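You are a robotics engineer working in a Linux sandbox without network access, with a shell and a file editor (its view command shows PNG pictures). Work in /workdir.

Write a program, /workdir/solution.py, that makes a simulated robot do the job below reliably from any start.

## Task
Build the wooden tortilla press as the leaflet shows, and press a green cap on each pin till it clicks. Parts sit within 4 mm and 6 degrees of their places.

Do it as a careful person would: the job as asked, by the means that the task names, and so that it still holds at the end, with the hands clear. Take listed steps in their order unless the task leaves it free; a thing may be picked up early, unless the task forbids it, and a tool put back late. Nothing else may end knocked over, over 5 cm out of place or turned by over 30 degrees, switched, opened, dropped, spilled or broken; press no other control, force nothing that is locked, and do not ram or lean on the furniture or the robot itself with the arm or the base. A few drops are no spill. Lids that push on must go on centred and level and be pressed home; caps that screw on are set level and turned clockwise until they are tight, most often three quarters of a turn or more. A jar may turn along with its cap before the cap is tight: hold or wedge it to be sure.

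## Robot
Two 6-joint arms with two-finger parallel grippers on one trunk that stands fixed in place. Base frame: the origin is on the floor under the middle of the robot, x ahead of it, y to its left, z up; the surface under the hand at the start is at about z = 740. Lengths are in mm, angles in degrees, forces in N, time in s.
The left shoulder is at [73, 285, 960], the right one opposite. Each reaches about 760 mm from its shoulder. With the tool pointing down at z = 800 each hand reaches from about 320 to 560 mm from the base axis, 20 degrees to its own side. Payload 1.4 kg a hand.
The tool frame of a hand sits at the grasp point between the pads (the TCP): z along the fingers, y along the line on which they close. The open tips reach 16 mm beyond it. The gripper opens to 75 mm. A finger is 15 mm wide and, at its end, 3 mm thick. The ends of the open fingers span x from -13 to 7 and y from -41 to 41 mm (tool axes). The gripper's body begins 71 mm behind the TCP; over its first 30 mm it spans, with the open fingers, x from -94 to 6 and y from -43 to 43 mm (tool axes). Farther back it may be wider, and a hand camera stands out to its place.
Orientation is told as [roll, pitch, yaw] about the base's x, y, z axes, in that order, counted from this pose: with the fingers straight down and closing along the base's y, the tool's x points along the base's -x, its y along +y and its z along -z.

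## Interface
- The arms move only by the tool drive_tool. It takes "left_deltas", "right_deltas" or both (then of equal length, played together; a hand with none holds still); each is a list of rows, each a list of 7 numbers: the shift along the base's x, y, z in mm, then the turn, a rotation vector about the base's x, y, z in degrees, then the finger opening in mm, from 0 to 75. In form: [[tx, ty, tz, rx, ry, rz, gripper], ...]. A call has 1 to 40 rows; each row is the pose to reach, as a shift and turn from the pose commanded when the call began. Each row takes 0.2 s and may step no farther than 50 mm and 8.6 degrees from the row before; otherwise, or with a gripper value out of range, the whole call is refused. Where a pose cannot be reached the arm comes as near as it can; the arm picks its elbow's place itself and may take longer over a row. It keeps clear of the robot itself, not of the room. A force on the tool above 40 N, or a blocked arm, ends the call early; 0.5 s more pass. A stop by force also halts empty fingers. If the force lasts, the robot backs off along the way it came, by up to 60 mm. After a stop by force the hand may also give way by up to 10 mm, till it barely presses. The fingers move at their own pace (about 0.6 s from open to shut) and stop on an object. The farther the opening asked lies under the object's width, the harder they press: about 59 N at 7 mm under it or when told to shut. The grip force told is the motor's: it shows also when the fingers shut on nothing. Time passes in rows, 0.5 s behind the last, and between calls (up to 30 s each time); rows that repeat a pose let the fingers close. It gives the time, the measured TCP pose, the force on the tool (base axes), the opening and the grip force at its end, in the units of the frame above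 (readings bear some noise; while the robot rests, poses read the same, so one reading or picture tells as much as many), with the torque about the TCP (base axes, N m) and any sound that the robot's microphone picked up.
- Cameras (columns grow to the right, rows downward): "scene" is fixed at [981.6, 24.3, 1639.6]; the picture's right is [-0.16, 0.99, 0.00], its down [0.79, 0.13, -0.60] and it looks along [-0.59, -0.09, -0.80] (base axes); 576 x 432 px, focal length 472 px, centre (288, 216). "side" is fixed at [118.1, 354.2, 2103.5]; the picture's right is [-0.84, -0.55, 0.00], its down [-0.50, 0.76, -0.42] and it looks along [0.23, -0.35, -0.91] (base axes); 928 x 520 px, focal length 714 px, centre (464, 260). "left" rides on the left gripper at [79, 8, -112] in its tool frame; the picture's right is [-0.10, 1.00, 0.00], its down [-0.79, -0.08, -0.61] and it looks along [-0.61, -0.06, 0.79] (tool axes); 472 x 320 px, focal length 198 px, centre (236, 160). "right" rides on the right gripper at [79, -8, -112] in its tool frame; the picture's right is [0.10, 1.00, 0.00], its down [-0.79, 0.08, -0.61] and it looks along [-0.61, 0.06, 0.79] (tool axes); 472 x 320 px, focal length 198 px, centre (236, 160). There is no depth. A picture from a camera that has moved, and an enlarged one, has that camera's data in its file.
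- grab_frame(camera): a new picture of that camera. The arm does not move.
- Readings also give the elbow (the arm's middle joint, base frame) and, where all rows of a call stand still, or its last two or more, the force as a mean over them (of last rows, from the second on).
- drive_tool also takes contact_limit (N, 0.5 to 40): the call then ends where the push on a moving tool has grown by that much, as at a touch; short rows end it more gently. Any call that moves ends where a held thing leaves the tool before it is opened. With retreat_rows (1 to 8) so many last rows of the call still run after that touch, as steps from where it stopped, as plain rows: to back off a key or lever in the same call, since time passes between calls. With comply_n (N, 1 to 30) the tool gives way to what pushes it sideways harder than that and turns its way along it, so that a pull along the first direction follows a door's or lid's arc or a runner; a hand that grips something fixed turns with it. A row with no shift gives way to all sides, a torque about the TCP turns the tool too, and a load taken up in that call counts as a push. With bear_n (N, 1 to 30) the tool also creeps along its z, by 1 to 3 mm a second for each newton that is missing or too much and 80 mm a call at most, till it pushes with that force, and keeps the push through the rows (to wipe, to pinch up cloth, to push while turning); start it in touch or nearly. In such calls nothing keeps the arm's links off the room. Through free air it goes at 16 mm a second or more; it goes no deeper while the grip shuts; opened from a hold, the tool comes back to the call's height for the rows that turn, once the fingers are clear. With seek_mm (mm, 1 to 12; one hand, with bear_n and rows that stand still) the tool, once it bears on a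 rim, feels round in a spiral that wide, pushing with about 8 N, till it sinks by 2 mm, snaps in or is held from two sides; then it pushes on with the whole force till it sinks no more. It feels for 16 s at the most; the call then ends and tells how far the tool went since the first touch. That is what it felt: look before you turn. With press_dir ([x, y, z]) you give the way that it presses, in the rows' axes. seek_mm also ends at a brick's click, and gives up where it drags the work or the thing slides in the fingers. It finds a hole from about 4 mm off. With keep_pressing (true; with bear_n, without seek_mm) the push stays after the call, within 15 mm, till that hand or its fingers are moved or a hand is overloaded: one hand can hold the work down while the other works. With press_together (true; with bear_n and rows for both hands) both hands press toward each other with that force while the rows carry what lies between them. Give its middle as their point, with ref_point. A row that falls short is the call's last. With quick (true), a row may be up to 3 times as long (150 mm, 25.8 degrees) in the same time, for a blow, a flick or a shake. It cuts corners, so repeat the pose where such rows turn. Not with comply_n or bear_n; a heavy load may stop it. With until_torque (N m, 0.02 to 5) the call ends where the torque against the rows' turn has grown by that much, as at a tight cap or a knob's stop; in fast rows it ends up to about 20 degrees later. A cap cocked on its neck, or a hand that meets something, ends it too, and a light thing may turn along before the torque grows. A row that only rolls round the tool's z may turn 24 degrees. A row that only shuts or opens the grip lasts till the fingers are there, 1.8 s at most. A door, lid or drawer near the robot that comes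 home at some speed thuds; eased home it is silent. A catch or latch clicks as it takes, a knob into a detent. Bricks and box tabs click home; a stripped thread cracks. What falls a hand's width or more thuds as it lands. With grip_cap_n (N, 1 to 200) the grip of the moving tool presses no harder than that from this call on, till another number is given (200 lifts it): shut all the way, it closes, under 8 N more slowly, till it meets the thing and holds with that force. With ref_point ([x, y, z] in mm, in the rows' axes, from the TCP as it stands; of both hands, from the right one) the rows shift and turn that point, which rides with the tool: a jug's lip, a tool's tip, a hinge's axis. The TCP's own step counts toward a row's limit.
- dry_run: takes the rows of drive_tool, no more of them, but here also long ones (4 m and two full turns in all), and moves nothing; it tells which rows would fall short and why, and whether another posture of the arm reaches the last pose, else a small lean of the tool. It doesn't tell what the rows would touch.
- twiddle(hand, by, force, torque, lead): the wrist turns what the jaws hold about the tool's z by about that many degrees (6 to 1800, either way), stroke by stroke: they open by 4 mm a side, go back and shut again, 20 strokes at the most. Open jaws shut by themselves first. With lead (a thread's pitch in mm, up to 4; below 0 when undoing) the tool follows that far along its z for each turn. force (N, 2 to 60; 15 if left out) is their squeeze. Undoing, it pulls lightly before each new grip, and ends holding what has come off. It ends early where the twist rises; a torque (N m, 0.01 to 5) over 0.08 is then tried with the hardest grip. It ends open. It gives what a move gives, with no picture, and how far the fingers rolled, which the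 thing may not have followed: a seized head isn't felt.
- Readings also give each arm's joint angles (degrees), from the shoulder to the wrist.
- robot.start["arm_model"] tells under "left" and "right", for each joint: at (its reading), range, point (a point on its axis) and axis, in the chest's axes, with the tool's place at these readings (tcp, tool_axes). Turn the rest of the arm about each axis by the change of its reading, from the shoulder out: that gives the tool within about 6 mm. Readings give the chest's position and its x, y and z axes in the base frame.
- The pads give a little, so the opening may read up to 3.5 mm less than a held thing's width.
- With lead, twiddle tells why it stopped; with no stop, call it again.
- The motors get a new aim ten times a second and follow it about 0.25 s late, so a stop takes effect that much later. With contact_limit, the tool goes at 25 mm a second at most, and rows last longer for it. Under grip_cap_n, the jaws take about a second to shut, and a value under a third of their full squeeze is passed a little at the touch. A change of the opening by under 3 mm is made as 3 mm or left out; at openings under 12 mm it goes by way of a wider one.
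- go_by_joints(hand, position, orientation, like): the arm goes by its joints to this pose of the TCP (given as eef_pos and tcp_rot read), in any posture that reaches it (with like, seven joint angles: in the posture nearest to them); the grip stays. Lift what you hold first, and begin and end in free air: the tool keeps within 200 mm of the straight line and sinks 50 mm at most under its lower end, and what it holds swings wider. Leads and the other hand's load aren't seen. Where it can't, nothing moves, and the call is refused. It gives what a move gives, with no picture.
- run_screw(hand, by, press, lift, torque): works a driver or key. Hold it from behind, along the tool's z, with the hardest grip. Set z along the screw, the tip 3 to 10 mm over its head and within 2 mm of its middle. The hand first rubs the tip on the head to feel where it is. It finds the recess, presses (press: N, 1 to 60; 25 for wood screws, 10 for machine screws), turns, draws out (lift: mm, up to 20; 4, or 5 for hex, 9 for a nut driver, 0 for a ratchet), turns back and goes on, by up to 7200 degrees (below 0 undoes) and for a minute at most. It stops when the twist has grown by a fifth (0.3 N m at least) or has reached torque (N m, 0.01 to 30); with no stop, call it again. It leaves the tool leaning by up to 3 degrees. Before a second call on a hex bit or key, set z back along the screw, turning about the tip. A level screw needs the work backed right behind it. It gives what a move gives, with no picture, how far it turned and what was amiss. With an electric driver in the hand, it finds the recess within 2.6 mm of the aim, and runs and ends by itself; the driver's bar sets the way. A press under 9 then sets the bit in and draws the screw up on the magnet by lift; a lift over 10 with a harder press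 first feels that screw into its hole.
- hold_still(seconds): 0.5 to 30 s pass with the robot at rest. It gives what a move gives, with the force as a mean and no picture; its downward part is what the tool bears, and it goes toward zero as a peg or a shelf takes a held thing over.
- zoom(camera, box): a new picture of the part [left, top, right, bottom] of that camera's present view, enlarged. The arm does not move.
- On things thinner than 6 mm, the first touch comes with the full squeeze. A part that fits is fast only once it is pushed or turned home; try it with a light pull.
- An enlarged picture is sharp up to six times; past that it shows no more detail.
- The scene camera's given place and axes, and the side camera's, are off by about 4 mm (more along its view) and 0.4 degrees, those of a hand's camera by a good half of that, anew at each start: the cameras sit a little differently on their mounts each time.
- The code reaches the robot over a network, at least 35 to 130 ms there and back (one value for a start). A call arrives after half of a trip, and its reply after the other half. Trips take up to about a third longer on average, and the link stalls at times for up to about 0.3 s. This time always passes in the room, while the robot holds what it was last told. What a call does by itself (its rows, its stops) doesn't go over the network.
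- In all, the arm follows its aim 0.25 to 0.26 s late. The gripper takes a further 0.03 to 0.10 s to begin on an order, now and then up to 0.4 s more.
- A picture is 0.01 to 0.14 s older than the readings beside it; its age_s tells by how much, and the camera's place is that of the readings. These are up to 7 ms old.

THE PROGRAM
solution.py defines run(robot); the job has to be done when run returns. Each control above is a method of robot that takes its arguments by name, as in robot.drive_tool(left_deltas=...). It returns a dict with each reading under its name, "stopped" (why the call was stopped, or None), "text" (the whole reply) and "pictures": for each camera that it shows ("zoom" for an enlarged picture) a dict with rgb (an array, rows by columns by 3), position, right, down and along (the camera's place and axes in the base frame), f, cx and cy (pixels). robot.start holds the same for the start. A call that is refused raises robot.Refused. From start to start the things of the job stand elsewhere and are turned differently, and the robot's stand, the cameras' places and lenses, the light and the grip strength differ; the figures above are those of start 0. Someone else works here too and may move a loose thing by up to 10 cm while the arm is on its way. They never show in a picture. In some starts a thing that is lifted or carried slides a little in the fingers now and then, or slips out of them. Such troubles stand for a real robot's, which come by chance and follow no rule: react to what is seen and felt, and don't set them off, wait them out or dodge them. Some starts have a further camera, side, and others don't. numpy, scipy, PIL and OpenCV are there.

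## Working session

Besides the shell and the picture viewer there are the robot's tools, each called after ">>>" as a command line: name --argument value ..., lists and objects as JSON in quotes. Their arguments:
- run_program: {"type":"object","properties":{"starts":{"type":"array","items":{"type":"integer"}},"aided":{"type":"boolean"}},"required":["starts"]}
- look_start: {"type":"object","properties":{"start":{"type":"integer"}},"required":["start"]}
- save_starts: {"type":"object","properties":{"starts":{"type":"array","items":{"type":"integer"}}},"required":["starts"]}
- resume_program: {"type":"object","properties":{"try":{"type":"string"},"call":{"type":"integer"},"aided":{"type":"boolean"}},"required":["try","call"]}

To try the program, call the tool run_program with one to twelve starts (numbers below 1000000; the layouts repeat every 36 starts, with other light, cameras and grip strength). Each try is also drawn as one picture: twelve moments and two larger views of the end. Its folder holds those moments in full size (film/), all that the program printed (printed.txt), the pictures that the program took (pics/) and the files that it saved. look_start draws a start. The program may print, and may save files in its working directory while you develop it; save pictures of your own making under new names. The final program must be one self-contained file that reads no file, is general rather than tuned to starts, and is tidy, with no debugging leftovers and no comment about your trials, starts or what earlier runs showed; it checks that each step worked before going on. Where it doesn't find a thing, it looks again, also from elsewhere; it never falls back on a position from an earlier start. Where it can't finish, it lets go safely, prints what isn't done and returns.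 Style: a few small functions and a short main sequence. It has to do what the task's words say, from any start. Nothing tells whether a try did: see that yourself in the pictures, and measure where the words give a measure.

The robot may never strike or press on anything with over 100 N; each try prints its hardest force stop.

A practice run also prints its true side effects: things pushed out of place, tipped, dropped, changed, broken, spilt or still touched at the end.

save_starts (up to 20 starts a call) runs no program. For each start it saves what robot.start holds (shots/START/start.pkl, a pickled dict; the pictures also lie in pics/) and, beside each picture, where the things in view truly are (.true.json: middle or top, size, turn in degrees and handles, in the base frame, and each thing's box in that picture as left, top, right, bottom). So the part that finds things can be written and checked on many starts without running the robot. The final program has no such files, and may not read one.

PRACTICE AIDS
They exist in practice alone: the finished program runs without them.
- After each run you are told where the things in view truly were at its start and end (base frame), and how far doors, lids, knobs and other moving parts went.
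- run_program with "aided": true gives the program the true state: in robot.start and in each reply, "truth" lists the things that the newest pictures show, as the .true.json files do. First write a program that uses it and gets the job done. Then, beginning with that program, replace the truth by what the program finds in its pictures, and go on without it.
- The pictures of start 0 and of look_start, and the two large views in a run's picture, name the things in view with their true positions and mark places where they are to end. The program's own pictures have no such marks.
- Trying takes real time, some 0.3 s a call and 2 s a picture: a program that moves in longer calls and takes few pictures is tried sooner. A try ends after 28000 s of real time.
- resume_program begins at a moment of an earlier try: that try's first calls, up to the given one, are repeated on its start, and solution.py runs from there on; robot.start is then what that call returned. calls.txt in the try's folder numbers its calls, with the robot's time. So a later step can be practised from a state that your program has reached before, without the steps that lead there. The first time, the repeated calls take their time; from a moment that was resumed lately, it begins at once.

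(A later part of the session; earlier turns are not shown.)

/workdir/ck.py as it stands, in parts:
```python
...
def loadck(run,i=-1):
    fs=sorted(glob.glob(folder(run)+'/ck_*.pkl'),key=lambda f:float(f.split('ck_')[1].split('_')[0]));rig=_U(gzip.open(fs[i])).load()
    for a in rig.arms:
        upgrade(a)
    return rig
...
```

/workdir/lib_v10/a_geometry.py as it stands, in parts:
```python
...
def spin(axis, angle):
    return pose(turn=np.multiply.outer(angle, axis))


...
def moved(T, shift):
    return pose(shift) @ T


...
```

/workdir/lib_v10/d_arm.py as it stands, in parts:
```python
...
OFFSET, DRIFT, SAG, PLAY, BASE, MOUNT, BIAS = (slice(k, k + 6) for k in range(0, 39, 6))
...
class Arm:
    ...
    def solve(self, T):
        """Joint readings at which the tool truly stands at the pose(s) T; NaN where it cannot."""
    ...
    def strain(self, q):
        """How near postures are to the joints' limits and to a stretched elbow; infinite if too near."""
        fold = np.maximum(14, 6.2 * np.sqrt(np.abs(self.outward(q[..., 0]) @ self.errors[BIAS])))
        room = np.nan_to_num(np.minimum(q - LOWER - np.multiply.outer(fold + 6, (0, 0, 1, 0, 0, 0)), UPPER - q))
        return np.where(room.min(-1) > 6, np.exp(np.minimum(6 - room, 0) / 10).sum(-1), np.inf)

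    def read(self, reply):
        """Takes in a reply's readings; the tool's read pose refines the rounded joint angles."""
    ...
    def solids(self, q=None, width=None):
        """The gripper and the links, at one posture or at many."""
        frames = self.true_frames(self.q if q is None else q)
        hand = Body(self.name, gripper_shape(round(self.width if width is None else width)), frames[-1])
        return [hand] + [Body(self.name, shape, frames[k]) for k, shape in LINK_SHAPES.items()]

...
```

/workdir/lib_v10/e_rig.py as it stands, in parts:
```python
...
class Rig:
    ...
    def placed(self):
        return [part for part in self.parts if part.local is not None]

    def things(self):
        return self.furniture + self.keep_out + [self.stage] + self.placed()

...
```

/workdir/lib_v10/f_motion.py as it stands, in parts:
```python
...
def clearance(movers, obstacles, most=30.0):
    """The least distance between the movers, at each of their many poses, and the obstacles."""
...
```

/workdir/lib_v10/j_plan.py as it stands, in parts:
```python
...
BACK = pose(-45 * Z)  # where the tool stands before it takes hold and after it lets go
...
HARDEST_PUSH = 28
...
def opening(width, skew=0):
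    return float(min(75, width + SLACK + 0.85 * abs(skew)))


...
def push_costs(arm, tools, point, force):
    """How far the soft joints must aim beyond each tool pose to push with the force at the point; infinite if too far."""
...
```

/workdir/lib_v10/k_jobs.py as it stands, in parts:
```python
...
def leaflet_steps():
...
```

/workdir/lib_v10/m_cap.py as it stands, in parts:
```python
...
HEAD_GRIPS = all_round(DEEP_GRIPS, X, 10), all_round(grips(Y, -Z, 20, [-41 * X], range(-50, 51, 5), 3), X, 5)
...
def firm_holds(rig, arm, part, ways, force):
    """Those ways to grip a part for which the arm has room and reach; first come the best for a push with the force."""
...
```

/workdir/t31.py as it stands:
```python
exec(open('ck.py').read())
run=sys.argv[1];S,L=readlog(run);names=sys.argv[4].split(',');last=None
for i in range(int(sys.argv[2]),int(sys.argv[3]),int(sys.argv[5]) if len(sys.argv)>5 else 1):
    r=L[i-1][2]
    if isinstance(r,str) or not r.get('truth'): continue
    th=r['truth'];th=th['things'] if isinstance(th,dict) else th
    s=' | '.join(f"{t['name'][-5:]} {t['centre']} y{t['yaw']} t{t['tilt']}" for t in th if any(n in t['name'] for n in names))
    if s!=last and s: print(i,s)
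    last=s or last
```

View /workdir/m.png

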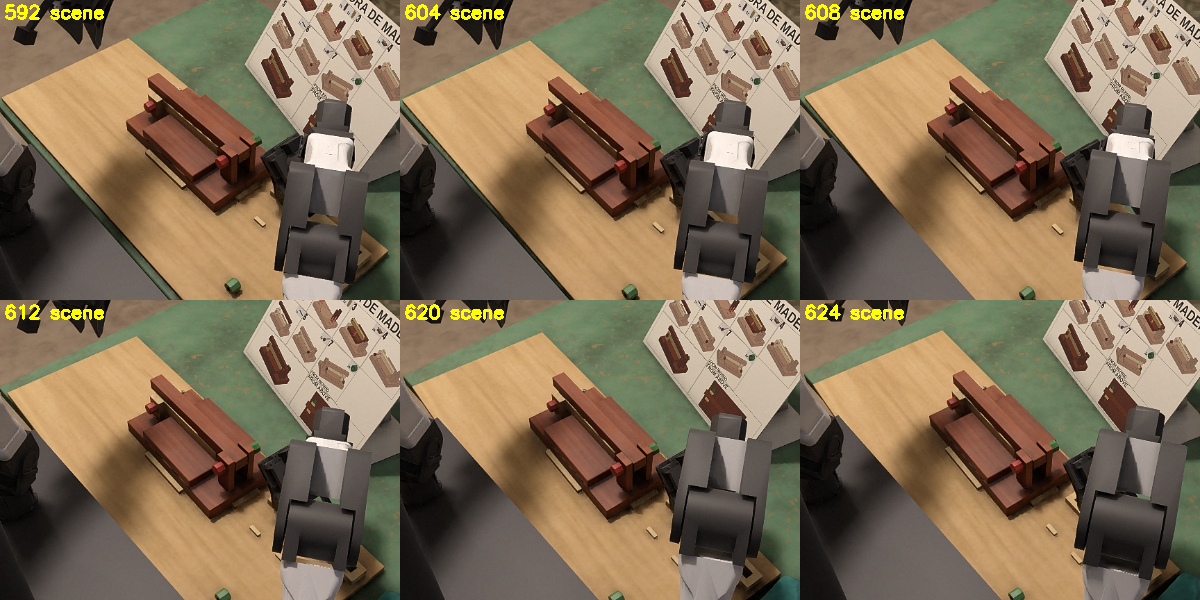

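```bash
cd /workdir && cat ck.py && cat > t94.py <<'E'
exec(open('ck.py').read())
rig=loadck('052_start198',-1);np.set_printoptions(precision=1,suppress=True,linewidth=200)
jobs=leaflet_steps()
for j in jobs: j.part=next(o.part for o in rig.jobs if o.place==j.place)
job=jobs[-1];pin=job.hosts[0].part;arm=rig.right
print(arm.errors[BIAS],arm.errors[OFFSET],arm.errors[BASE],rig.stage.T[:3,3],pin.T[:3,3])
S0=rig.stage.T;P0=[(p,p.T) for p in rig.placed() if p.name!='leaflet']
for dx,dy,yaw in [(0,0,0),(-50,-62,-5),(-50,-66,0),(-50,-66,5),(-80,-66,-7),(-100,-66,-8),(-100,-66,0),(-50,-90,-5),(-80,-90,-7),(0,-75,-2),(0,-100,-2)]:
    rig.stage.local=moved(S0,(dx,dy,0))@spin(Z,yaw)
    for p,T in P0: p.local=rig.stage.T@inv(S0)@T
    out=[]
    for ways in HEAD_GRIPS:
        tools=pin.T@np.array([w[0] for w in ways]);q=arm.solve(tools)
        a=np.isfinite(q).all(1);b=np.isfinite(arm.strain(q));c=np.isfinite(push_costs(arm,tools,pin.T[:3,3],HARDEST_PUSH*rig.stage.T[:3,0]));d=c&np.isfinite(arm.strain(arm.solve(tools@BACK)))
        out.append((a.sum(),b.sum(),c.sum(),d.sum(),len(list(firm_holds(rig,arm,pin,ways,HARDEST_PUSH*rig.stage.T[:3,0])))))
    print(dx,dy,yaw,np.array(out).tolist())
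E
python3 t94.py
```

```text
exec(open('load.py').read())
import gzip
_G=globals()
def upgrade(a):
    if len(a.errors)==39: return
    fr=a.frames(np.array([0,20,90,70,90,0]),a.stand);J=a.jacobian(fr,pose(fr[-1][:3,3]))[:3];A=np.eye(39);A[36:,:6]=-J;A[24:27,:6]=J;A[24:27,36:]=-np.eye(3)
    a.errors=A@np.r_[a.errors[:36],0,0,0];a.cov=A@block_diag(a.cov[:36,:36],np.diag(DOUBTS[36:]**2))@A.T;a.predict()
class _U(pickle.Unpickler):
    def persistent_load(s,n): return _G.get(n)
def loadck(run,i=-1):
    fs=sorted(glob.glob(folder(run)+'/ck_*.pkl'),key=lambda f:float(f.split('ck_')[1].split('_')[0]));rig=_U(gzip.open(fs[i])).load()
    for a in rig.arms:
        upgrade(a)
    return rig
def commanded(rig,arm,k):
    D=np.array(k[arm.name+'_deltas']);C=arm.ideal_tool(arm.aim);return pose(C[:3,3]+D[:,:3])@pose(turn=D[:,3:6])@pose(turn=rotvec(C))
[-7.7 -0.1  3.6] [-0.2  0.4  0.2 -1.7 -0.6  0.2] [-3.4  4.1 -2.  -0.2 -1.  -0. ] [437.6 310.  752. ] [437.1 423.  812.6]
0 0 0 [[0, 0, 0, 0, 0], [0, 0, 0, 0, 0]]
-50 -62 -5 [[105, 96, 96, 96, 0], [284, 263, 263, 263, 0]]
-50 -66 0 [[152, 136, 136, 134, 0], [335, 311, 311, 291, 0]]
-50 -66 5 [[182, 176, 176, 164, 0], [363, 329, 329, 294, 1]]
-80 -66 -7 [[134, 116, 116, 113, 0], [361, 335, 335, 318, 1]]
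-100 -66 -8 [[141, 129, 129, 117, 0], [395, 374, 374, 335, 1]]
-100 -66 0 [[185, 175, 175, 156, 1], [437, 406, 406, 341, 4]]
-50 -90 -5 [[177, 166, 166, 149, 0], [412, 389, 389, 333, 4]]
-80 -90 -7 [[185, 176, 176, 150, 1], [472, 443, 443, 360, 5]]
0 -75 -2 [[105, 95, 95, 95, 0], [248, 223, 223, 223, 0]]
0 -100 -2 [[176, 159, 159, 150, 0], [351, 324, 324, 295, 3]]
```

```bash
cd /workdir && cat > t95.py <<'E'
exec(open('t94.py').read().split('for dx,dy')[0])
dx,dy,yaw=map(float,sys.argv[1:4])
rig.stage.local=moved(S0,(dx,dy,0))@spin(Z,yaw)
for p,T in P0: p.local=rig.stage.T@inv(S0)@T
res=[]
for wi,ways in enumerate(HEAD_GRIPS):
    tools=pin.T@np.array([w[0] for w in ways]);q=arm.solve(tools)
    for k in np.flatnonzero(np.isfinite(q).all(1)):
        sol=arm.solids(q[k][None],opening(20))
        near=sorted((round(float(clearance([b],[t])[0]),1),n,t.name) for n,b in zip(('hand','upper','fore','wrist','cam'),sol) for t in rig.things() if t is not pin)[:3]
        res.append((near[0][0],wi,k,(inv(rig.stage.T)@tools[k])[:3,2],(inv(rig.stage.T)@tools[k])[:3,1],q[k],arm.strain(q[k]),near))
for r in sorted(res,key=lambda r:-r[0])[:14]: print(*r)
E
python3 t95.py -50 -62 -5; echo; python3 t95.py -100 -90 0; grep -h "^[0-9]* brace right" runs/*/notes.txt | tail -12
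```

```text
[-7.7 -0.1  3.6] [-0.2  0.4  0.2 -1.7 -0.6  0.2] [-3.4  4.1 -2.  -0.2 -1.  -0. ] [437.6 310.  752. ] [437.1 423.  812.6]
-0.5 1 452 [-0.1  0.8 -0.6] [ 0.  -0.6 -0.8] [  62.8   79.9   28.9   23.8   68.  -104.5] 1.4376136219983222 [(-0.5, 'hand', 'lid'), (2.5, 'hand', 'short post'), (7.3, 'hand', 'lever')]
-0.7 1 451 [ 0.   0.8 -0.6] [ 0.  -0.6 -0.8] [  64.3   77.    35.6   18.4   74.  -103.1] 0.9122306543584139 [(-0.7, 'hand', 'lid'), (3.1, 'hand', 'short post'), (14.7, 'hand', 'stage')]
-0.8 1 407 [ 0.2  0.7 -0.7] [ 0.  -0.7 -0.7] [  67.6   84.    19.4   29.9   87.3 -101.8] inf [(-0.8, 'hand', 'lid'), (1.8, 'hand', 'short post'), (15.7, 'hand', 'stage')]
-0.9 1 397 [ 0.7  0.5 -0.5] [-0.   0.7  0.7] [ 69.9  78.4  33.6  14.5 123.6  78. ] 0.6479914372749009 [(-0.9, 'hand', 'lid'), (2.9, 'hand', 'short post'), (5.4, 'hand', 'lever')]
-0.9 1 406 [ 0.3  0.7 -0.7] [ 0.  -0.7 -0.7] [  69.    83.9   20.8   27.7   93.3 -100.8] inf [(-0.9, 'hand', 'lid'), (1.2, 'hand', 'short post'), (15.7, 'hand', 'stage')]
-1.3 1 405 [ 0.3  0.7 -0.6] [ 0.  -0.7 -0.7] [ 70.4  85.6  18.7  27.3  99.3 -99.9] inf [(-1.3, 'hand', 'lid'), (1.0, 'hand', 'short post'), (15.7, 'hand', 'stage')]
-2.0 0 235 [ 0.   0.8 -0.6] [ 0.  -0.6 -0.8] [  64.4   78.1   33.7   19.1   74.1 -103. ] 1.0080620640968245 [(-2.0, 'hand', 'lid'), (3.1, 'hand', 'short post'), (13.4, 'hand', 'stage')]
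-2.0 1 396 [ 0.6  0.6 -0.5] [-0.   0.7  0.7] [ 68.5  77.3  34.6  15.3 117.6  77.6] 0.5851129945672896 [(-2.0, 'hand', 'lever'), (-1.4, 'hand', 'lid'), (3.1, 'hand', 'short post')]
-2.2 1 450 [ 0.1  0.8 -0.6] [ 0.  -0.6 -0.8] [  65.8   75.5   39.6   14.6   80.1 -101.8] 0.7032190283564705 [(-2.2, 'hand', 'lid'), (2.4, 'hand', 'short post'), (14.7, 'hand', 'stage')]
-2.4 0 234 [ 0.2  0.8 -0.6] [ 0.  -0.6 -0.8] [  67.3   75.9   40.    12.7   86.2 -100.7] 0.6540037750010361 [(-2.4, 'hand', 'lid'), (1.8, 'hand', 'short post'), (13.5, 'hand', 'stage')]
-2.5 0 233 [ 0.3  0.7 -0.6] [ 0.  -0.6 -0.8] [ 70.2  77.8  38.4  10.7  98.4 -99. ] 0.6594601698323614 [(-2.5, 'hand', 'lid'), (1.0, 'hand', 'short post'), (13.5, 'hand', 'stage')]
-2.5 1 446 [ 0.4  0.7 -0.6] [ 0.  -0.6 -0.8] [ 71.6  79.2  36.5  10.5 104.5 -98.3] 0.7205266752354416 [(-2.5, 'hand', 'lid'), (0.7, 'hand', 'short post'), (14.6, 'hand', 'stage')]
-2.5 1 448 [ 0.3  0.8 -0.6] [ 0.  -0.6 -0.8] [ 68.8  75.5  41.5  10.6  92.3 -99.8] 0.5819583228349545 [(-2.5, 'hand', 'lid'), (1.4, 'hand', 'short post'), (14.7, 'hand', 'stage')]
-2.6 1 398 [ 0.8  0.5 -0.4] [-0.   0.7  0.7] [ 71.3  80.8  30.2  14.8 129.6  78.2] 0.8944879456610372 [(-2.6, 'hand', 'lid'), (2.9, 'hand', 'short post'), (11.2, 'hand', 'lever')]

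[-7.7 -0.1  3.6] [-0.2  0.4  0.2 -1.7 -0.6  0.2] [-3.4  4.1 -2.  -0.2 -1.  -0. ] [437.6 310.  752. ] [437.1 423.  812.6]
3.0 1 269 [ 0.6  0.4 -0.7] [-0.   0.9  0.5] [ 71.5  69.9  39.2  31.7 114.3  72.9] 0.3717381248051931 [(3.0, 'hand', 'short post'), (5.3, 'hand', 'lid'), (5.8, 'hand', 'lever')]
3.0 1 270 [ 0.6  0.4 -0.7] [-0.   0.9  0.5] [ 73.   69.1  42.1  28.5 120.1  73.5] 0.2900614163556715 [(3.0, 'hand', 'short post'), (5.5, 'hand', 'lid'), (11.1, 'hand', 'lever')]
3.0 1 311 [ 0.6  0.5 -0.7] [-0.   0.8  0.6] [ 71.1  64.3  53.2  18.9 112.9  73.8] 0.11548586192656403 [(3.0, 'hand', 'short post'), (3.8, 'hand', 'lid'), (3.9, 'hand', 'lever')]
3.0 1 325 [ 0.   0.6 -0.8] [ 0.  -0.8 -0.6] [  68.6   70.1   39.1   36.9   77.5 -107.4] 0.9896132988182416 [(3.0, 'hand', 'short post'), (4.1, 'hand', 'lid'), (15.6, 'hand', 'lever')]
3.0 1 367 [ 0.   0.7 -0.8] [ 0.  -0.8 -0.7] [  68.2   64.6   53.3   23.4   75.7 -106.6] 0.6770556637287154 [(3.0, 'hand', 'short post'), (3.8, 'hand', 'lid'), (15.6, 'hand', 'lever')]
2.9 1 229 [ 0.7  0.3 -0.6] [-0.   0.9  0.4] [ 74.8  81.7  15.8  45.6 127.   73.1] inf [(2.9, 'hand', 'short post'), (5.6, 'hand', 'lid'), (16.6, 'hand', 'lever')]
2.9 1 271 [ 0.7  0.4 -0.6] [-0.   0.9  0.5] [ 74.5  69.1  43.6  26.  125.8  73.9] 0.25897598513522213 [(2.9, 'hand', 'short post'), (4.4, 'hand', 'lid'), (14.3, 'hand', 'lever')]
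2.8 1 272 [ 0.8  0.3 -0.5] [-0.   0.9  0.5] [ 75.8  69.8  44.1  23.9 131.6  74.1] 0.2584124356684358 [(2.8, 'hand', 'short post'), (3.2, 'hand', 'lid'), (17.5, 'hand', 'lever')]
2.8 1 312 [ 0.6  0.5 -0.6] [-0.   0.8  0.6] [ 72.6  64.2  54.8  16.4 118.7  74.4] 0.10680384843871688 [(2.8, 'hand', 'lid'), (3.0, 'hand', 'short post'), (7.6, 'hand', 'lever')]
2.7 1 230 [ 0.8  0.3 -0.6] [-0.   0.9  0.4] [ 76.1  80.5  20.1  41.5 132.7  73.3] inf [(2.7, 'hand', 'short post'), (5.8, 'hand', 'lid'), (17.3, 'hand', 'lever')]
2.6 1 313 [ 0.7  0.4 -0.6] [-0.   0.8  0.6] [ 74.1  64.6  55.4  14.4 124.7  74.8] 0.10759030455760843 [(2.6, 'hand', 'lid'), (2.9, 'hand', 'short post'), (14.2, 'hand', 'lever')]
2.5 1 326 [-0.1  0.6 -0.8] [ 0.  -0.8 -0.6] [  67.1   73.5   31.2   43.4   71.8 -109.2] 1.5271649455412946 [(2.5, 'hand', 'short post'), (4.2, 'hand', 'lid'), (8.7, 'hand', 'lever')]
2.5 1 368 [-0.1  0.7 -0.8] [ 0.  -0.8 -0.7] [  66.6   66.2   49.1   28.    70.  -108.4] 0.8360622353902081 [(2.5, 'hand', 'short post'), (2.9, 'hand', 'lid'), (7.5, 'hand', 'lever')]
2.4 0 150 [ 0.6  0.4 -0.7] [-0.   0.9  0.5] [ 73.   69.7  41.3  28.7 120.1  73.5] 0.31059450197216304 [(2.4, 'hand', 'short post'), (3.8, 'hand', 'lid'), (11.1, 'hand', 'lever')]
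950 brace right [ 0.9  0.1 -0.5] [-0.   1.   0.3] [ 52.   50.   90.6 -17.3 126.2  45.3]
1000 brace right [ 0.9  0.2 -0.4] [0.  0.9 0.5] [ 50.1  48.6  98.4 -29.5 120.6  52.7]
602 brace right [ 0.9  0.1 -0.5] [0.  1.  0.3] [ 42.   41.7 109.4 -25.6 119.2  35. ]
511 brace right [ 0.8  0.3 -0.6] [0.  0.9 0.4] [ 62.   70.3  44.8  14.2 122.7  62.7]
595 brace right [ 0.9 -0.  -0.5] [-0.   1.  -0.1] [ 56.6  43.   99.4  -8.3 135.9  33.1]
577 brace right [ 0.8  0.3 -0.6] [0.  0.9 0.5] [ 61.6  71.3  43.7  14.7 122.9  60.5]
738 brace right [ 0.9  0.  -0.5] [-0.   1.   0.1] [ 62.5  46.   94.   -0.3 138.5  45.5]
637 brace right [ 0.9  0.2 -0.5] [0.  0.9 0.3] [ 41.   41.5 111.1 -28.9 116.6  37.7]
1028 brace right [ 0.8  0.3 -0.6] [-0.   0.9  0.5] [ 61.7  67.9  50.5   9.  120.6  63.8]
1403 brace right [ 0.8  0.3 -0.6] [-0.   0.9  0.4] [ 56.9  49.1  87.   -7.6 119.2  56. ]
567 brace right [ 0.9  0.1 -0.5] [-0.   1.   0.3] [ 48.2  44.1 103.2 -25.1 123.4  41.4]
777 brace right [ 0.9  0.2 -0.5] [-0.   0.9  0.4] [ 50.6  50.6  92.5 -21.  124.1  46.6]
```

```bash
cd /workdir && cat nn.sh; grep -nE "SETBACK|CHECKPOINT" runs/052_start196/notes.txt | cut -c1-120; grep -nE "SETBACK|CHECKPOINT" runs/052_start193/notes.txt | cut -c1-120
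```

```text
#!/bin/bash
# usage: nn.sh run from to  -> notes between call numbers (without the finder's long lines)
grep -E '^[0-9]+ ' runs/$1/notes.txt | grep -v -E '^[0-9]+ [a-z ]+ \[ ?-?0\. ' | awk -v a=$2 -v b=$3 '$1+0>=a && $1+0<=b' | sed -E 's/ +/ /g' | cut -c1-${4:-150}
36:84 CHECKPOINT tall post 131.3
63:124 CHECKPOINT short post 181.1
89:170 CHECKPOINT tall post 237.9
118:225 CHECKPOINT short post 310.6
124:229 SETBACK the lid is not where it should be
194:382 SETBACK the lid does not go in
256:528 SETBACK the lid does not go in
316:690 SETBACK the lid does not go in
373:835 SETBACK the lid does not go in
434:960 SETBACK the lid does not go in
537:1153 CHECKPOINT lid 1344.2
565:1191 CHECKPOINT pin 1396.5
597:1263 CHECKPOINT lever 1476.0
622:1302 CHECKPOINT pin 1525.0
657:1363 CHECKPOINT cap 1622.8
699:1444 CHECKPOINT cap 1757.3
40:94 CHECKPOINT tall post 133.9
64:136 CHECKPOINT short post 183.7
89:188 CHECKPOINT tall post 248.4
109:219 CHECKPOINT short post 289.6
205:382 SETBACK the lid does not go in
288:532 SETBACK the lid does not go in
429:783 CHECKPOINT lid 871.7
456:829 CHECKPOINT pin 930.4
491:912 CHECKPOINT lever 1005.0
516:955 CHECKPOINT pin 1057.4
548:1014 CHECKPOINT cap 1152.3
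581:1079 CHECKPOINT cap 1269.3
```

```bash
cd /workdir && ./nn.sh 052_start196 225 330 130; python3 t31.py 052_start196 240 330 'lid,short' 3 | cut -c1-200
```

```text
225 CHECKPOINT short post 310.6
225 JOB lid (0, 0, 28) 0
225 plan lid 4.78 0 [(0, 0, 47), (1, 0, 47)] 2
229 sounded [ 1.2 -1.3 0.8 -0.3 0.1 -0.2] [1.1 1.2 0.9 0.2 0.3 0.2] 73.54 73.54 849
229 confirm lid 0.52 621 [ 7.5 3.3 -0.2 -0.2 0. -0.7] [0.3 0.4 0.4 0.2 0.2 0.1]
229 again lid 0.51 635 [ 7.6 5.6 0.1 -0.4 -0. -0.7] [0.6 0.1 0.2 0.2 0.5 0.5 0.5 0.3 0.5 0.3 0.4 0.4 0.2 0.1 0.5 0.3 0.2 0.2 0.5 0
229 SETBACK the lid is not where it should be
229 JOB lid (0, 0, 28) 1
234 plan lid 5.31 0 [(0, 0, 48), (1, 0, 48)] 2
238 confirm lid 0.84 546 [-0.2 -0.2 -0.2 -0.1 -0.1 0.1] [0.2 0.2 0.2 0.1 0.1 0.1]
239 arrive [-1. 0.7 -0.4 -0.2 -0.2 0.2]
240 width 27.9
244 confirm lid 0.84 453 [ 0.6 0.1 0.4 -0.1 -0.3 0.1] [0.2 0.3 0.2 0.1 0.2 0.1]
244 plan lid 5.0 0 [(0, 0, 54), (1, 0, 54)] 2
247 sounded [ 1. -1.2 -0.3 0. 0.1 0.3] [1.2 1.5 1.4 0.2 0.2 0.2] 18.66 18.66 109
247 confirm lid 0.87 142 [ 0. 0. 0.3 -0.2 0. 0. ] [0.5 2.5 0.6 0.6 0.6 0.1]
250 confirm lid 0.86 144 [ 0. 0. 0. 0.1 0. -0. ] [0.5 2.6 0.5 0.6 0.7 0.1]
260 confirm lid 0.86 142 [-0. 0. 0. 0.1 -0. -0. ] [0.6 2.9 0.6 0.6 0.7 0.1]
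260 step [ 1.4 -1.7 25.8 0.3 -0.2 -0.1]
263 sounded [ 1.1 -0.5 -2.6 -0.9 -0.7 0.5] [0.9 1.1 1.2 0.2 0.2 0.2] 12.79 13.0 61
263 confirm lid 0.88 97 [0. 0. 0.2 0.4 0. 0. ] [0.6 3.2 0.6 0.6 0.8 0.1]
263 step [ 1.1 -2.5 22.5 1.7 -0.7 -1.2]
264 step [ 1.6 1.1 13. 0.1 -0.4 0.1]
265 step [ 1.6 0.5 7.5 -0.1 -0.5 0.1]
266 step [ 1.4 0. 5.8 -0.1 -0.5 0. ]
269 sounded [ 3.2 -2.4 -3.1 -0.6 -0.8 0.2] [1.6 2.4 2.6 0.4 0.4 0.4] 24.93 24.93 84
269 confirm lid 0.89 114 [-0.1 0. -0.2 1.1 -0.1 -0.1] [0.6 3.3 0.6 0.6 0.8 0.1]
276 lined up [ 1. -0. 11. 0.2 -0.3 -0.2] [ 0.2 -0. 0. ]
277 step [ 1. 0.5 10.7 0.3 -0.3 -0.1]
280 sounded [ 1.3 -1.8 -2.4 -0.3 -0.5 0.2] [1.1 1.7 1.8 0.3 0.3 0.3] 23.9 23.9 59
280 confirm lid 0.88 130 [ 0. 0. -0.3 0.2 0. -0. ] [0.6 3.4 0.6 0.6 0.8 0.1]
285 lined up [ 0.5 0.1 14.3 0.1 0.1 0. ] [0. 0.5 0. ]
286 step [ 1.2 0.1 9.7 -0.1 -0.2 0.1]
287 step [ 1.1 -0.5 8.7 -0.1 -0.2 0. ]
290 sounded [ 1.9 -2.2 -0.4 -0.2 -0.2 0.4] [1. 1.4 1.5 0.2 0.2 0.3] 26.36 26.36 68
290 confirm lid 0.89 128 [-0. 0. -0.6 1.6 -0. -0.1] [0.7 3.5 0.6 0.6 0.9 0.1]
297 lined up [ 0.6 1.7 13.3 0.2 0.8 0.1] [0.5 0.7 0. ]
298 step [ 1.2 1.5 9.6 -0.3 -0. 0.3]
299 step [ 1.3 0.1 8.4 0. -0.2 -0. ]
302 sounded [ 0.5 -0.5 0.1 -0.2 -0.1 0.1] [0.9 1.4 1.3 0.2 0.2 0.2] 17.52 17.52 32
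302 confirm lid 0.88 118 [ 0. 0. -0.4 0.7 0. 0. ] [0.7 3.6 0.6 0.6 0.9 0.1]
305 lined up [ 0.2 -0.5 12.2 0.3 -0. 0.1] [-0.2 -0.2 -0. ]
306 step [ 1.3 0. 8.8 0.1 -0.2 0.1]
307 step [ 1.3 -0.2 6.7 0. -0.4 0.2]
308 step [ 1.3 -0.2 6.6 0. -0.4 0.1]
311 confirm lid 0.88 122 [-0. 0. -0.5 1.4 -0. -0.1] [0.7 3.7 0.6 0.6 0.9 0.1]
314 lined up [ 0.3 -0.5 9.1 0.3 0.2 -0.1] [ 0.2 -0.3 0. ]
315 step [ 2.2 -1. 4.6 -0.3 -0.3 0. ]
316 step [ 2.2 -0.6 3.8 -0.3 -0.5 0.1]
319 confirm lid 0.87 96 [-0. 0. -0.6 1.5 0. 0. ] [0.7 3.8 0.6 0.7 0.9 0.1]
326 lined up [ 0.9 -1. 8.2 -0.2 0.2 0.1] [ 0. -1.4 0. ]
327 step [ 3.3 -2.2 4.3 -0.6 -0.7 0.1]
330 sounded [ 0.6 -0.6 -0.5 0. -0. 0.1] [0.8 1.2 1.1 0.2 0.2 0.2] 12.89 12.89 38
330 confirm lid 0.87 121 [-0. 0. -0.6 1.5 -0. 0. ] [0.7 3.9 0.6 0.7 0.9 0.1]
240  post [470.0, 167.0, 793.0] y90.0 t0 |  post [514.0, 167.0, 793.0] y-90.0 t0 | s lid [469.0, 312.0, 775.0] y161.0 t0
243  post [470.0, 167.0, 793.0] y90.0 t0 |  post [514.0, 167.0, 793.0] y-90.0 t0 | s lid [467.0, 312.0, 816.0] y161.0 t1
246  post [470.0, 167.0, 793.0] y90.0 t0 |  post [514.0, 167.0, 793.0] y-90.0 t0 | s lid [489.0, 78.0, 846.0] y-91.0 t1
249  post [470.0, 167.0, 793.0] y90.0 t0 |  post [514.0, 167.0, 793.0] y-90.0 t0 | s lid [490.0, 80.0, 834.0] y-90.0 t1
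252  post [470.0, 167.0, 793.0] y90.0 t0 |  post [514.0, 167.0, 793.0] y-90.0 t0 | s lid [492.0, 78.0, 833.0] y-90.0 t1
258  post [470.0, 167.0, 793.0] y90.0 t0 |  post [514.0, 167.0, 793.0] y-90.0 t0 | s lid [493.0, 78.0, 827.0] y-90.0 t1
261  post [470.0, 167.0, 794.0] y90.0 t2 |  post [514.0, 167.0, 793.0] y-90.0 t0 | s lid [490.0, 79.0, 816.0] y-90.0 t1
264  post [470.0, 167.0, 794.0] y90.0 t2 |  post [514.0, 167.0, 793.0] y-90.0 t0 | s lid [492.0, 81.0, 810.0] y-89.0 t1
267  post [470.0, 167.0, 794.0] y90.0 t1 |  post [514.0, 167.0, 793.0] y-90.0 t0 | s lid [492.0, 81.0, 807.0] y-89.0 t1
270  post [470.0, 167.0, 794.0] y90.0 t1 |  post [514.0, 167.0, 793.0] y-90.0 t0 | s lid [493.0, 83.0, 806.0] y-89.0 t2
279  post [470.0, 167.0, 794.0] y90.0 t2 |  post [514.0, 167.0, 793.0] y-90.0 t0 | s lid [492.0, 83.0, 808.0] y-89.0 t2
282  post [470.0, 167.0, 794.0] y90.0 t2 |  post [514.0, 167.0, 793.0] y-90.0 t0 | s lid [493.0, 85.0, 809.0] y-88.0 t2
285  post [469.0, 167.0, 794.0] y90.0 t2 |  post [514.0, 167.0, 793.0] y-90.0 t0 | s lid [493.0, 85.0, 809.0] y-88.0 t2
288  post [470.0, 167.0, 793.0] y90.0 t0 |  post [514.0, 167.0, 793.0] y-90.0 t0 | s lid [494.0, 84.0, 808.0] y-88.0 t1
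291  post [470.0, 167.0, 794.0] y90.0 t0 |  post [514.0, 167.0, 793.0] y-90.0 t0 | s lid [494.0, 89.0, 809.0] y-88.0 t2
294  post [470.0, 167.0, 794.0] y90.0 t2 |  post [514.0, 167.0, 793.0] y-90.0 t0 | s lid [493.0, 87.0, 810.0] y-88.0 t3
300  post [470.0, 167.0, 793.0] y90.0 t0 |  post [514.0, 167.0, 793.0] y-90.0 t0 | s lid [494.0, 87.0, 805.0] y-88.0 t1
303  post [470.0, 167.0, 794.0] y90.0 t2 |  post [514.0, 167.0, 793.0] y-90.0 t0 | s lid [493.0, 87.0, 806.0] y-88.0 t1
306  post [470.0, 167.0, 793.0] y90.0 t0 |  post [514.0, 167.0, 793.0] y-90.0 t0 | s lid [494.0, 85.0, 806.0] y-88.0 t2
309  post [470.0, 167.0, 793.0] y90.0 t0 |  post [514.0, 167.0, 793.0] y-90.0 t0 | s lid [494.0, 84.0, 804.0] y-89.0 t1
312  post [470.0, 167.0, 794.0] y90.0 t2 |  post [514.0, 167.0, 793.0] y-90.0 t0 | s lid [493.0, 87.0, 806.0] y-88.0 t2
315  post [470.0, 167.0, 793.0] y90.0 t0 |  post [514.0, 167.0, 794.0] y-90.0 t1 | s lid [495.0, 85.0, 804.0] y-89.0 t1
318  post [470.0, 167.0, 794.0] y90.0 t1 |  post [514.0, 167.0, 793.0] y-90.0 t0 | s lid [493.0, 87.0, 806.0] y-89.0 t1
321  post [470.0, 167.0, 794.0] y90.0 t2 |  post [514.0, 167.0, 793.0] y-90.0 t0 | s lid [492.0, 86.0, 806.0] y-89.0 t2
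324  post [470.0, 167.0, 794.0] y90.0 t2 |  post [514.0, 167.0, 793.0] y-90.0 t0 | s lid [493.0, 85.0, 806.0] y-89.0 t2
327  post [470.0, 167.0, 793.0] y90.0 t0 |  post [515.0, 167.0, 794.0] y-90.0 t2 | s lid [495.0, 84.0, 803.0] y-89.0 t0
```

```bash
cd /workdir && ./nn.sh 052_start193 219 310 130; python3 t31.py 052_start193 240 330 'lid,short' 3 | cut -c1-200
```

```text
219 CHECKPOINT short post 289.6
219 JOB lid (0, 0, 28) 0
219 plan lid 4.4 0 [(0, 0, 49), (1, 0, 49)] 2
223 confirm lid 0.86 496 [-0.4 0.4 0.6 -0.4 0.2 -0.1] [0.2 0.2 0.4 0.2 0.3 0.1]
227 arrive [ 0.1 -0.3 0.9 0.2 -0. -0.1]
228 width 28.1
231 confirm lid 0.86 212 [-0.4 -3.7 0.2 0.6 0.4 0.1] [0.2 1.2 0.5 0.6 0.3 0.1]
231 plan lid 4.07 0 [(0, 0, 54), (1, 0, 54)] 2
234 sounded [ 0.3 0.3 1. -0. 0.2 0.1] [0.9 1.3 1.3 0.2 0.2 0.2] 2.39 2.39 52
234 confirm lid 0.83 208 [ 0.6 2.5 0.3 -1.6 -0.6 -0.3] [0.2 0.7 0.4 0.4 0.2 0.1]
238 confirm lid 0.8 261 [-0.1 0. -0.1 -0.2 0.2 -0. ] [0.1 0.4 0.4 0.3 0.1 0.1]
240 lined up [ 0.3 0.3 34.5 -0.2 -0.1 -0.2] [ 0. -0. 0.]
243 sounded [ 0.5 -0.3 0.4 -0. 0.1 0.1] [0.5 0.7 0.7 0.1 0.1 0.1] 14.35 14.35 114
243 confirm lid 0.83 203 [ 0. -0.3 0.1 0.2 -0.1 0. ] [0.1 0.6 0.4 0.4 0.2 0.1]
243 step [ 2.4 -0.8 29.4 -0.2 -0.3 0. ]
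246 confirm lid 0.82 195 [ 0. -0.1 0.1 0.1 -0. -0. ] [0.1 0.6 0.4 0.4 0.2 0.1]
246 step [ 2.2 -0.9 28.8 -0. -0.3 0.4]
249 sounded [ 0.1 -0.6 -0.2 0.1 -0. 0.1] [0.5 0.7 0.8 0.1 0.1 0.1] 8.09 8.09 30
249 confirm lid 0.82 205 [-0. 0.1 -0. -0. 0. 0. ] [0.1 0.6 0.4 0.4 0.2 0.1]
250 lined up [-0.1 0.5 34.3 0. 0.3 -0.1] [0.1 0.2 0. ]
253 sounded [-0.1 -0.6 0.5 0. 0.1 0. ] [0.6 0.8 0.9 0.1 0.1 0.1] 10.53 10.53 67
253 confirm lid 0.83 205 [ 0. 0.1 -0. -0. -0. 0. ] [0.1 0.6 0.4 0.4 0.2 0.1]
253 step [ 2.3 -0.3 31.1 -0.2 -0.4 0. ]
256 confirm lid 0.81 192 [-0. -0.3 0.1 0. 0. -0. ] [0.2 0.6 0.4 0.4 0.2 0.1]
256 step [ 2.2 -0. 28.6 0.1 -0.1 -0.1]
259 confirm lid 0.83 193 [ 0. 0.2 -0.1 -0. -0. -0. ] [0.2 0.6 0.4 0.4 0.2 0.1]
259 step [ 2.2 0.3 28.5 0.3 -0.1 -0.2]
262 sounded [ 0.4 -1.1 -0.3 0.1 -0. 0.1] [0.5 0.7 0.9 0.1 0.1 0.1] 1.98 1.98 39
262 confirm lid 0.82 203 [ 0. -0.1 0.1 0. -0. 0. ] [0.1 0.6 0.4 0.4 0.2 0.1]
265 lined up [-0.5 0. 31.9 0.1 0.3 -0. ] [-0.4 0.4 0. ]
268 sounded [ 0.1 0.1 0.5 -0. 0.1 0. ] [0.6 0.8 1. 0.1 0.1 0.1] 20.83 20.83 44
268 confirm lid 0.82 199 [-0. -0. -0. 0. 0. 0.] [0.1 0.6 0.4 0.4 0.2 0.1]
268 step [ 1.8 0.5 29.3 -0.1 -0.2 0.2]
271 confirm lid 0.83 194 [ 0. -0.1 0.1 0.1 -0. -0. ] [0.1 0.6 0.4 0.4 0.2 0.1]
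271 step [ 1.9 0.2 28.5 -0.1 -0.2 0.2]
274 sounded [ 0.1 -0.3 -0.1 0. 0. 0.1] [0.5 0.7 0.9 0.1 0.1 0.1] 2.34 2.34 54
274 confirm lid 0.83 202 [-0. 0.2 -0. -0. 0. 0. ] [0.1 0.5 0.4 0.4 0.1 0.1]
278 lined up [-0.4 0.4 33.2 0.1 0.4 -0.3] [0.2 0.2 0. ]
281 sounded [-0.2 -0.3 -0.3 0. -0.1 -0. ] [0.6 0.8 1. 0.1 0.1 0.1] 15.23 15.23 130
281 confirm lid 0.84 179 [-0. -0.3 0.1 0.1 0. 0. ] [0.1 0.6 0.4 0.4 0.1 0.1]
281 step [ 2.1 -1.2 29.6 0. -0.2 0.2]
284 confirm lid 0.83 194 [-0. 0.1 -0. -0. -0. -0. ] [0.1 0.6 0.4 0.4 0.2 0.1]
284 step [ 2.2 -0.4 29. 0.1 -0.2 0.2]
287 sounded [ 0.9 0.6 2.3 0.1 -0.9 -0.3] [0.5 0.7 1. 0.1 0.1 0.1] 2.0 4.74 72
287 confirm lid 0.83 174 [-0. 0.1 -0. -0.1 0. -0. ] [0.1 0.5 0.4 0.4 0.1 0.1]
294 lined up [-0.1 -0.4 31.5 -0.5 -0.5 -0.2] [ 0.1 -0.8 0. ]
297 sounded [ 0.8 -0.6 -4.5 0. -0.5 0. ] [1.5 1.9 3.8 0.5 0.4 0.4] -7.18 -7.18 60
297 confirm lid 0.83 198 [ 0.1 0. -0. 0.1 -0. -0. ] [0.2 0.6 0.4 0.4 0.2 0.1]
297 step [ 6.5 -5.9 33.6 -0.8 -2. -0.7]
300 sounded [ 0.9 -1.9 -1.1 -0.1 -0.1 0.3] [1.3 1.6 2.9 0.4 0.3 0.3] -3.41 -3.41 124
300 confirm lid 0.81 204 [ 0. 0.2 -0. 0. -0.1 0. ] [0.1 0.6 0.4 0.4 0.2 0.1]
302 lined up [ 0.2 0.1 34.1 0.3 0.2 -0.2] [-0.4 0.4 0. ]
306 sounded [-1.4 1.1 1.4 0. 0.2 -0.3] [1.2 1.4 2.7 0.4 0.3 0.3] 6.85 6.85 73
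306 confirm lid 0.82 229 [-0. 0.4 -0. -0.3 0. 0. ] [0.1 0.5 0.4 0.4 0.2 0.1]
306 step [ 1. 2.4 28.1 0.1 -0.1 0.7]
240  post [470.0, 267.0, 793.0] y90.0 t0 |  post [514.0, 267.0, 793.0] y-90.0 t0 | s lid [492.0, 178.0, 838.0] y-90.0 t1
243  post [470.0, 267.0, 793.0] y90.0 t0 |  post [514.0, 267.0, 793.0] y-90.0 t0 | s lid [495.0, 177.0, 833.0] y-90.0 t1
246  post [470.0, 267.0, 793.0] y90.0 t0 |  post [514.0, 267.0, 793.0] y-90.0 t0 | s lid [495.0, 177.0, 832.0] y-90.0 t1
249  post [470.0, 267.0, 793.0] y90.0 t0 |  post [514.0, 267.0, 793.0] y-90.0 t0 | s lid [492.0, 178.0, 832.0] y-90.0 t2
252  post [470.0, 267.0, 793.0] y90.0 t0 |  post [514.0, 267.0, 793.0] y-90.0 t0 | s lid [494.0, 177.0, 835.0] y-90.0 t1
255  post [470.0, 267.0, 793.0] y90.0 t0 |  post [514.0, 267.0, 793.0] y-90.0 t0 | s lid [493.0, 178.0, 832.0] y-90.0 t1
258  post [470.0, 267.0, 793.0] y90.0 t0 |  post [514.0, 267.0, 793.0] y-90.0 t0 | s lid [493.0, 178.0, 832.0] y-90.0 t2
261  post [470.0, 267.0, 793.0] y90.0 t0 |  post [513.0, 267.0, 794.0] y-90.0 t2 | s lid [492.0, 178.0, 832.0] y-90.0 t2
264  post [470.0, 267.0, 793.0] y90.0 t0 |  post [514.0, 267.0, 793.0] y-90.0 t0 | s lid [492.0, 177.0, 836.0] y-90.0 t1
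267  post [470.0, 267.0, 793.0] y90.0 t0 |  post [514.0, 267.0, 793.0] y-90.0 t0 | s lid [495.0, 178.0, 833.0] y-90.0 t1
270  post [470.0, 267.0, 793.0] y90.0 t0 |  post [514.0, 267.0, 793.0] y-90.0 t0 | s lid [495.0, 178.0, 832.0] y-90.0 t1
273  post [470.0, 267.0, 793.0] y90.0 t0 |  post [514.0, 267.0, 793.0] y-90.0 t0 | s lid [491.0, 179.0, 832.0] y-90.0 t2
276  post [470.0, 267.0, 793.0] y90.0 t0 |  post [514.0, 267.0, 793.0] y-90.0 t0 | s lid [491.0, 178.0, 836.0] y-90.0 t2
279  post [470.0, 267.0, 793.0] y90.0 t0 |  post [514.0, 267.0, 793.0] y-90.0 t0 | s lid [493.0, 178.0, 832.0] y-90.0 t1
285  post [470.0, 267.0, 793.0] y90.0 t0 |  post [514.0, 267.0, 793.0] y-90.0 t0 | s lid [491.0, 178.0, 832.0] y-90.0 t2
288  post [470.0, 267.0, 793.0] y90.0 t0 |  post [514.0, 267.0, 793.0] y-90.0 t0 | s lid [487.0, 178.0, 833.0] y-90.0 t2
291  post [470.0, 267.0, 793.0] y90.0 t0 |  post [514.0, 267.0, 793.0] y-90.0 t0 | s lid [488.0, 177.0, 837.0] y-90.0 t2
297  post [470.0, 267.0, 793.0] y90.0 t0 |  post [514.0, 267.0, 793.0] y-90.0 t0 | s lid [494.0, 176.0, 835.0] y-90.0 t1
300  post [470.0, 267.0, 793.0] y90.0 t0 |  post [514.0, 267.0, 793.0] y-90.0 t0 | s lid [489.0, 180.0, 834.0] y-90.0 t2
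303  post [470.0, 267.0, 793.0] y90.0 t0 |  post [514.0, 267.0, 793.0] y-90.0 t0 | s lid [492.0, 181.0, 832.0] y-89.0 t2
309  post [470.0, 267.0, 793.0] y90.0 t0 |  post [514.0, 267.0, 793.0] y-90.0 t0 | s lid [491.0, 181.0, 827.0] y-90.0 t5
312  post [470.0, 267.0, 793.0] y90.0 t0 |  post [514.0, 267.0, 793.0] y-90.0 t0 | s lid [489.0, 176.0, 831.0] y-90.0 t3
315  post [470.0, 267.0, 793.0] y90.0 t0 |  post [514.0, 267.0, 793.0] y-90.0 t0 | s lid [491.0, 180.0, 834.0] y-90.0 t3
318  post [470.0, 267.0, 793.0] y90.0 t0 |  post [514.0, 267.0, 793.0] y-90.0 t0 | s lid [492.0, 180.0, 837.0] y-90.0 t2
324  post [470.0, 267.0, 793.0] y90.0 t0 |  post [514.0, 267.0, 793.0] y-90.0 t0 | s lid [496.0, 179.0, 833.0] y-90.0 t2
327  post [470.0, 267.0, 793.0] y90.0 t0 |  post [514.0, 267.0, 793.0] y-90.0 t0 | s lid [490.0, 180.0, 831.0] y-90.0 t2
```

```bash
cd /workdir && grep -E "SETBACK|CHECKPOINT|STOPPED" runs/052_start202/notes.txt | cut -c1-220; grep -E "SETBACK|CHECKPOINT|STOPPED" runs/052_start191/notes.txt | cut -c1-160;  grep -E "SETBACK|STOPPED" runs/052_start200/notes.txt runs/052_start190/notes.txt| cut -c1-160
```

```text
102 CHECKPOINT tall post 131.8
134 CHECKPOINT short post 169.4
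164 CHECKPOINT short post 212.6
225 CHECKPOINT tall post 297.0
259 STOPPED stopped in row 10 (right hand): the arm was blocked; the commanded pose is now the measured one ['time: 351.6', "right joints allow a turn about the tool's z of: [100.0, -130.0]", 'stops so far: 1', 'stopped 
260 SETBACK stopped in row 10 (right hand): the arm was blocked; the commanded pose is now the measured one
531 CHECKPOINT lid 603.3
576 CHECKPOINT pin 663.8
629 CHECKPOINT lever 728.3
683 CHECKPOINT pin 788.7
738 CHECKPOINT cap 881.9
826 CHECKPOINT cap 1021.8
87 CHECKPOINT tall post 129.3
138 CHECKPOINT short post 197.4
174 CHECKPOINT tall post 243.6
245 CHECKPOINT short post 347.2
301 CHECKPOINT lid 410.3
347 CHECKPOINT pin 469.1
359 STOPPED stopped in row 6 (left hand): the held thing left the tool; the commanded pose is now the measured one ['time: 490.1', "left joints allow a turn abo
360 SETBACK stopped in row 6 (left hand): the held thing left the tool; the commanded pose is now the measured one
441 CHECKPOINT lever 603.3
482 CHECKPOINT pin 649.6
510 SETBACK the fingers missed their hold
539 SETBACK the fingers missed their hold
596 CHECKPOINT cap 866.0
682 CHECKPOINT cap 1014.3
runs/052_start200/notes.txt:319 STOPPED stopped in row 8 (right hand): the held thing left the tool; the commanded pose is now the measured one ['time: 457.4', 
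runs/052_start200/notes.txt:320 SETBACK stopped in row 8 (right hand): the held thing left the tool; the commanded pose is now the measured one
runs/052_start190/notes.txt:236 SETBACK the lid is not where it should be
```

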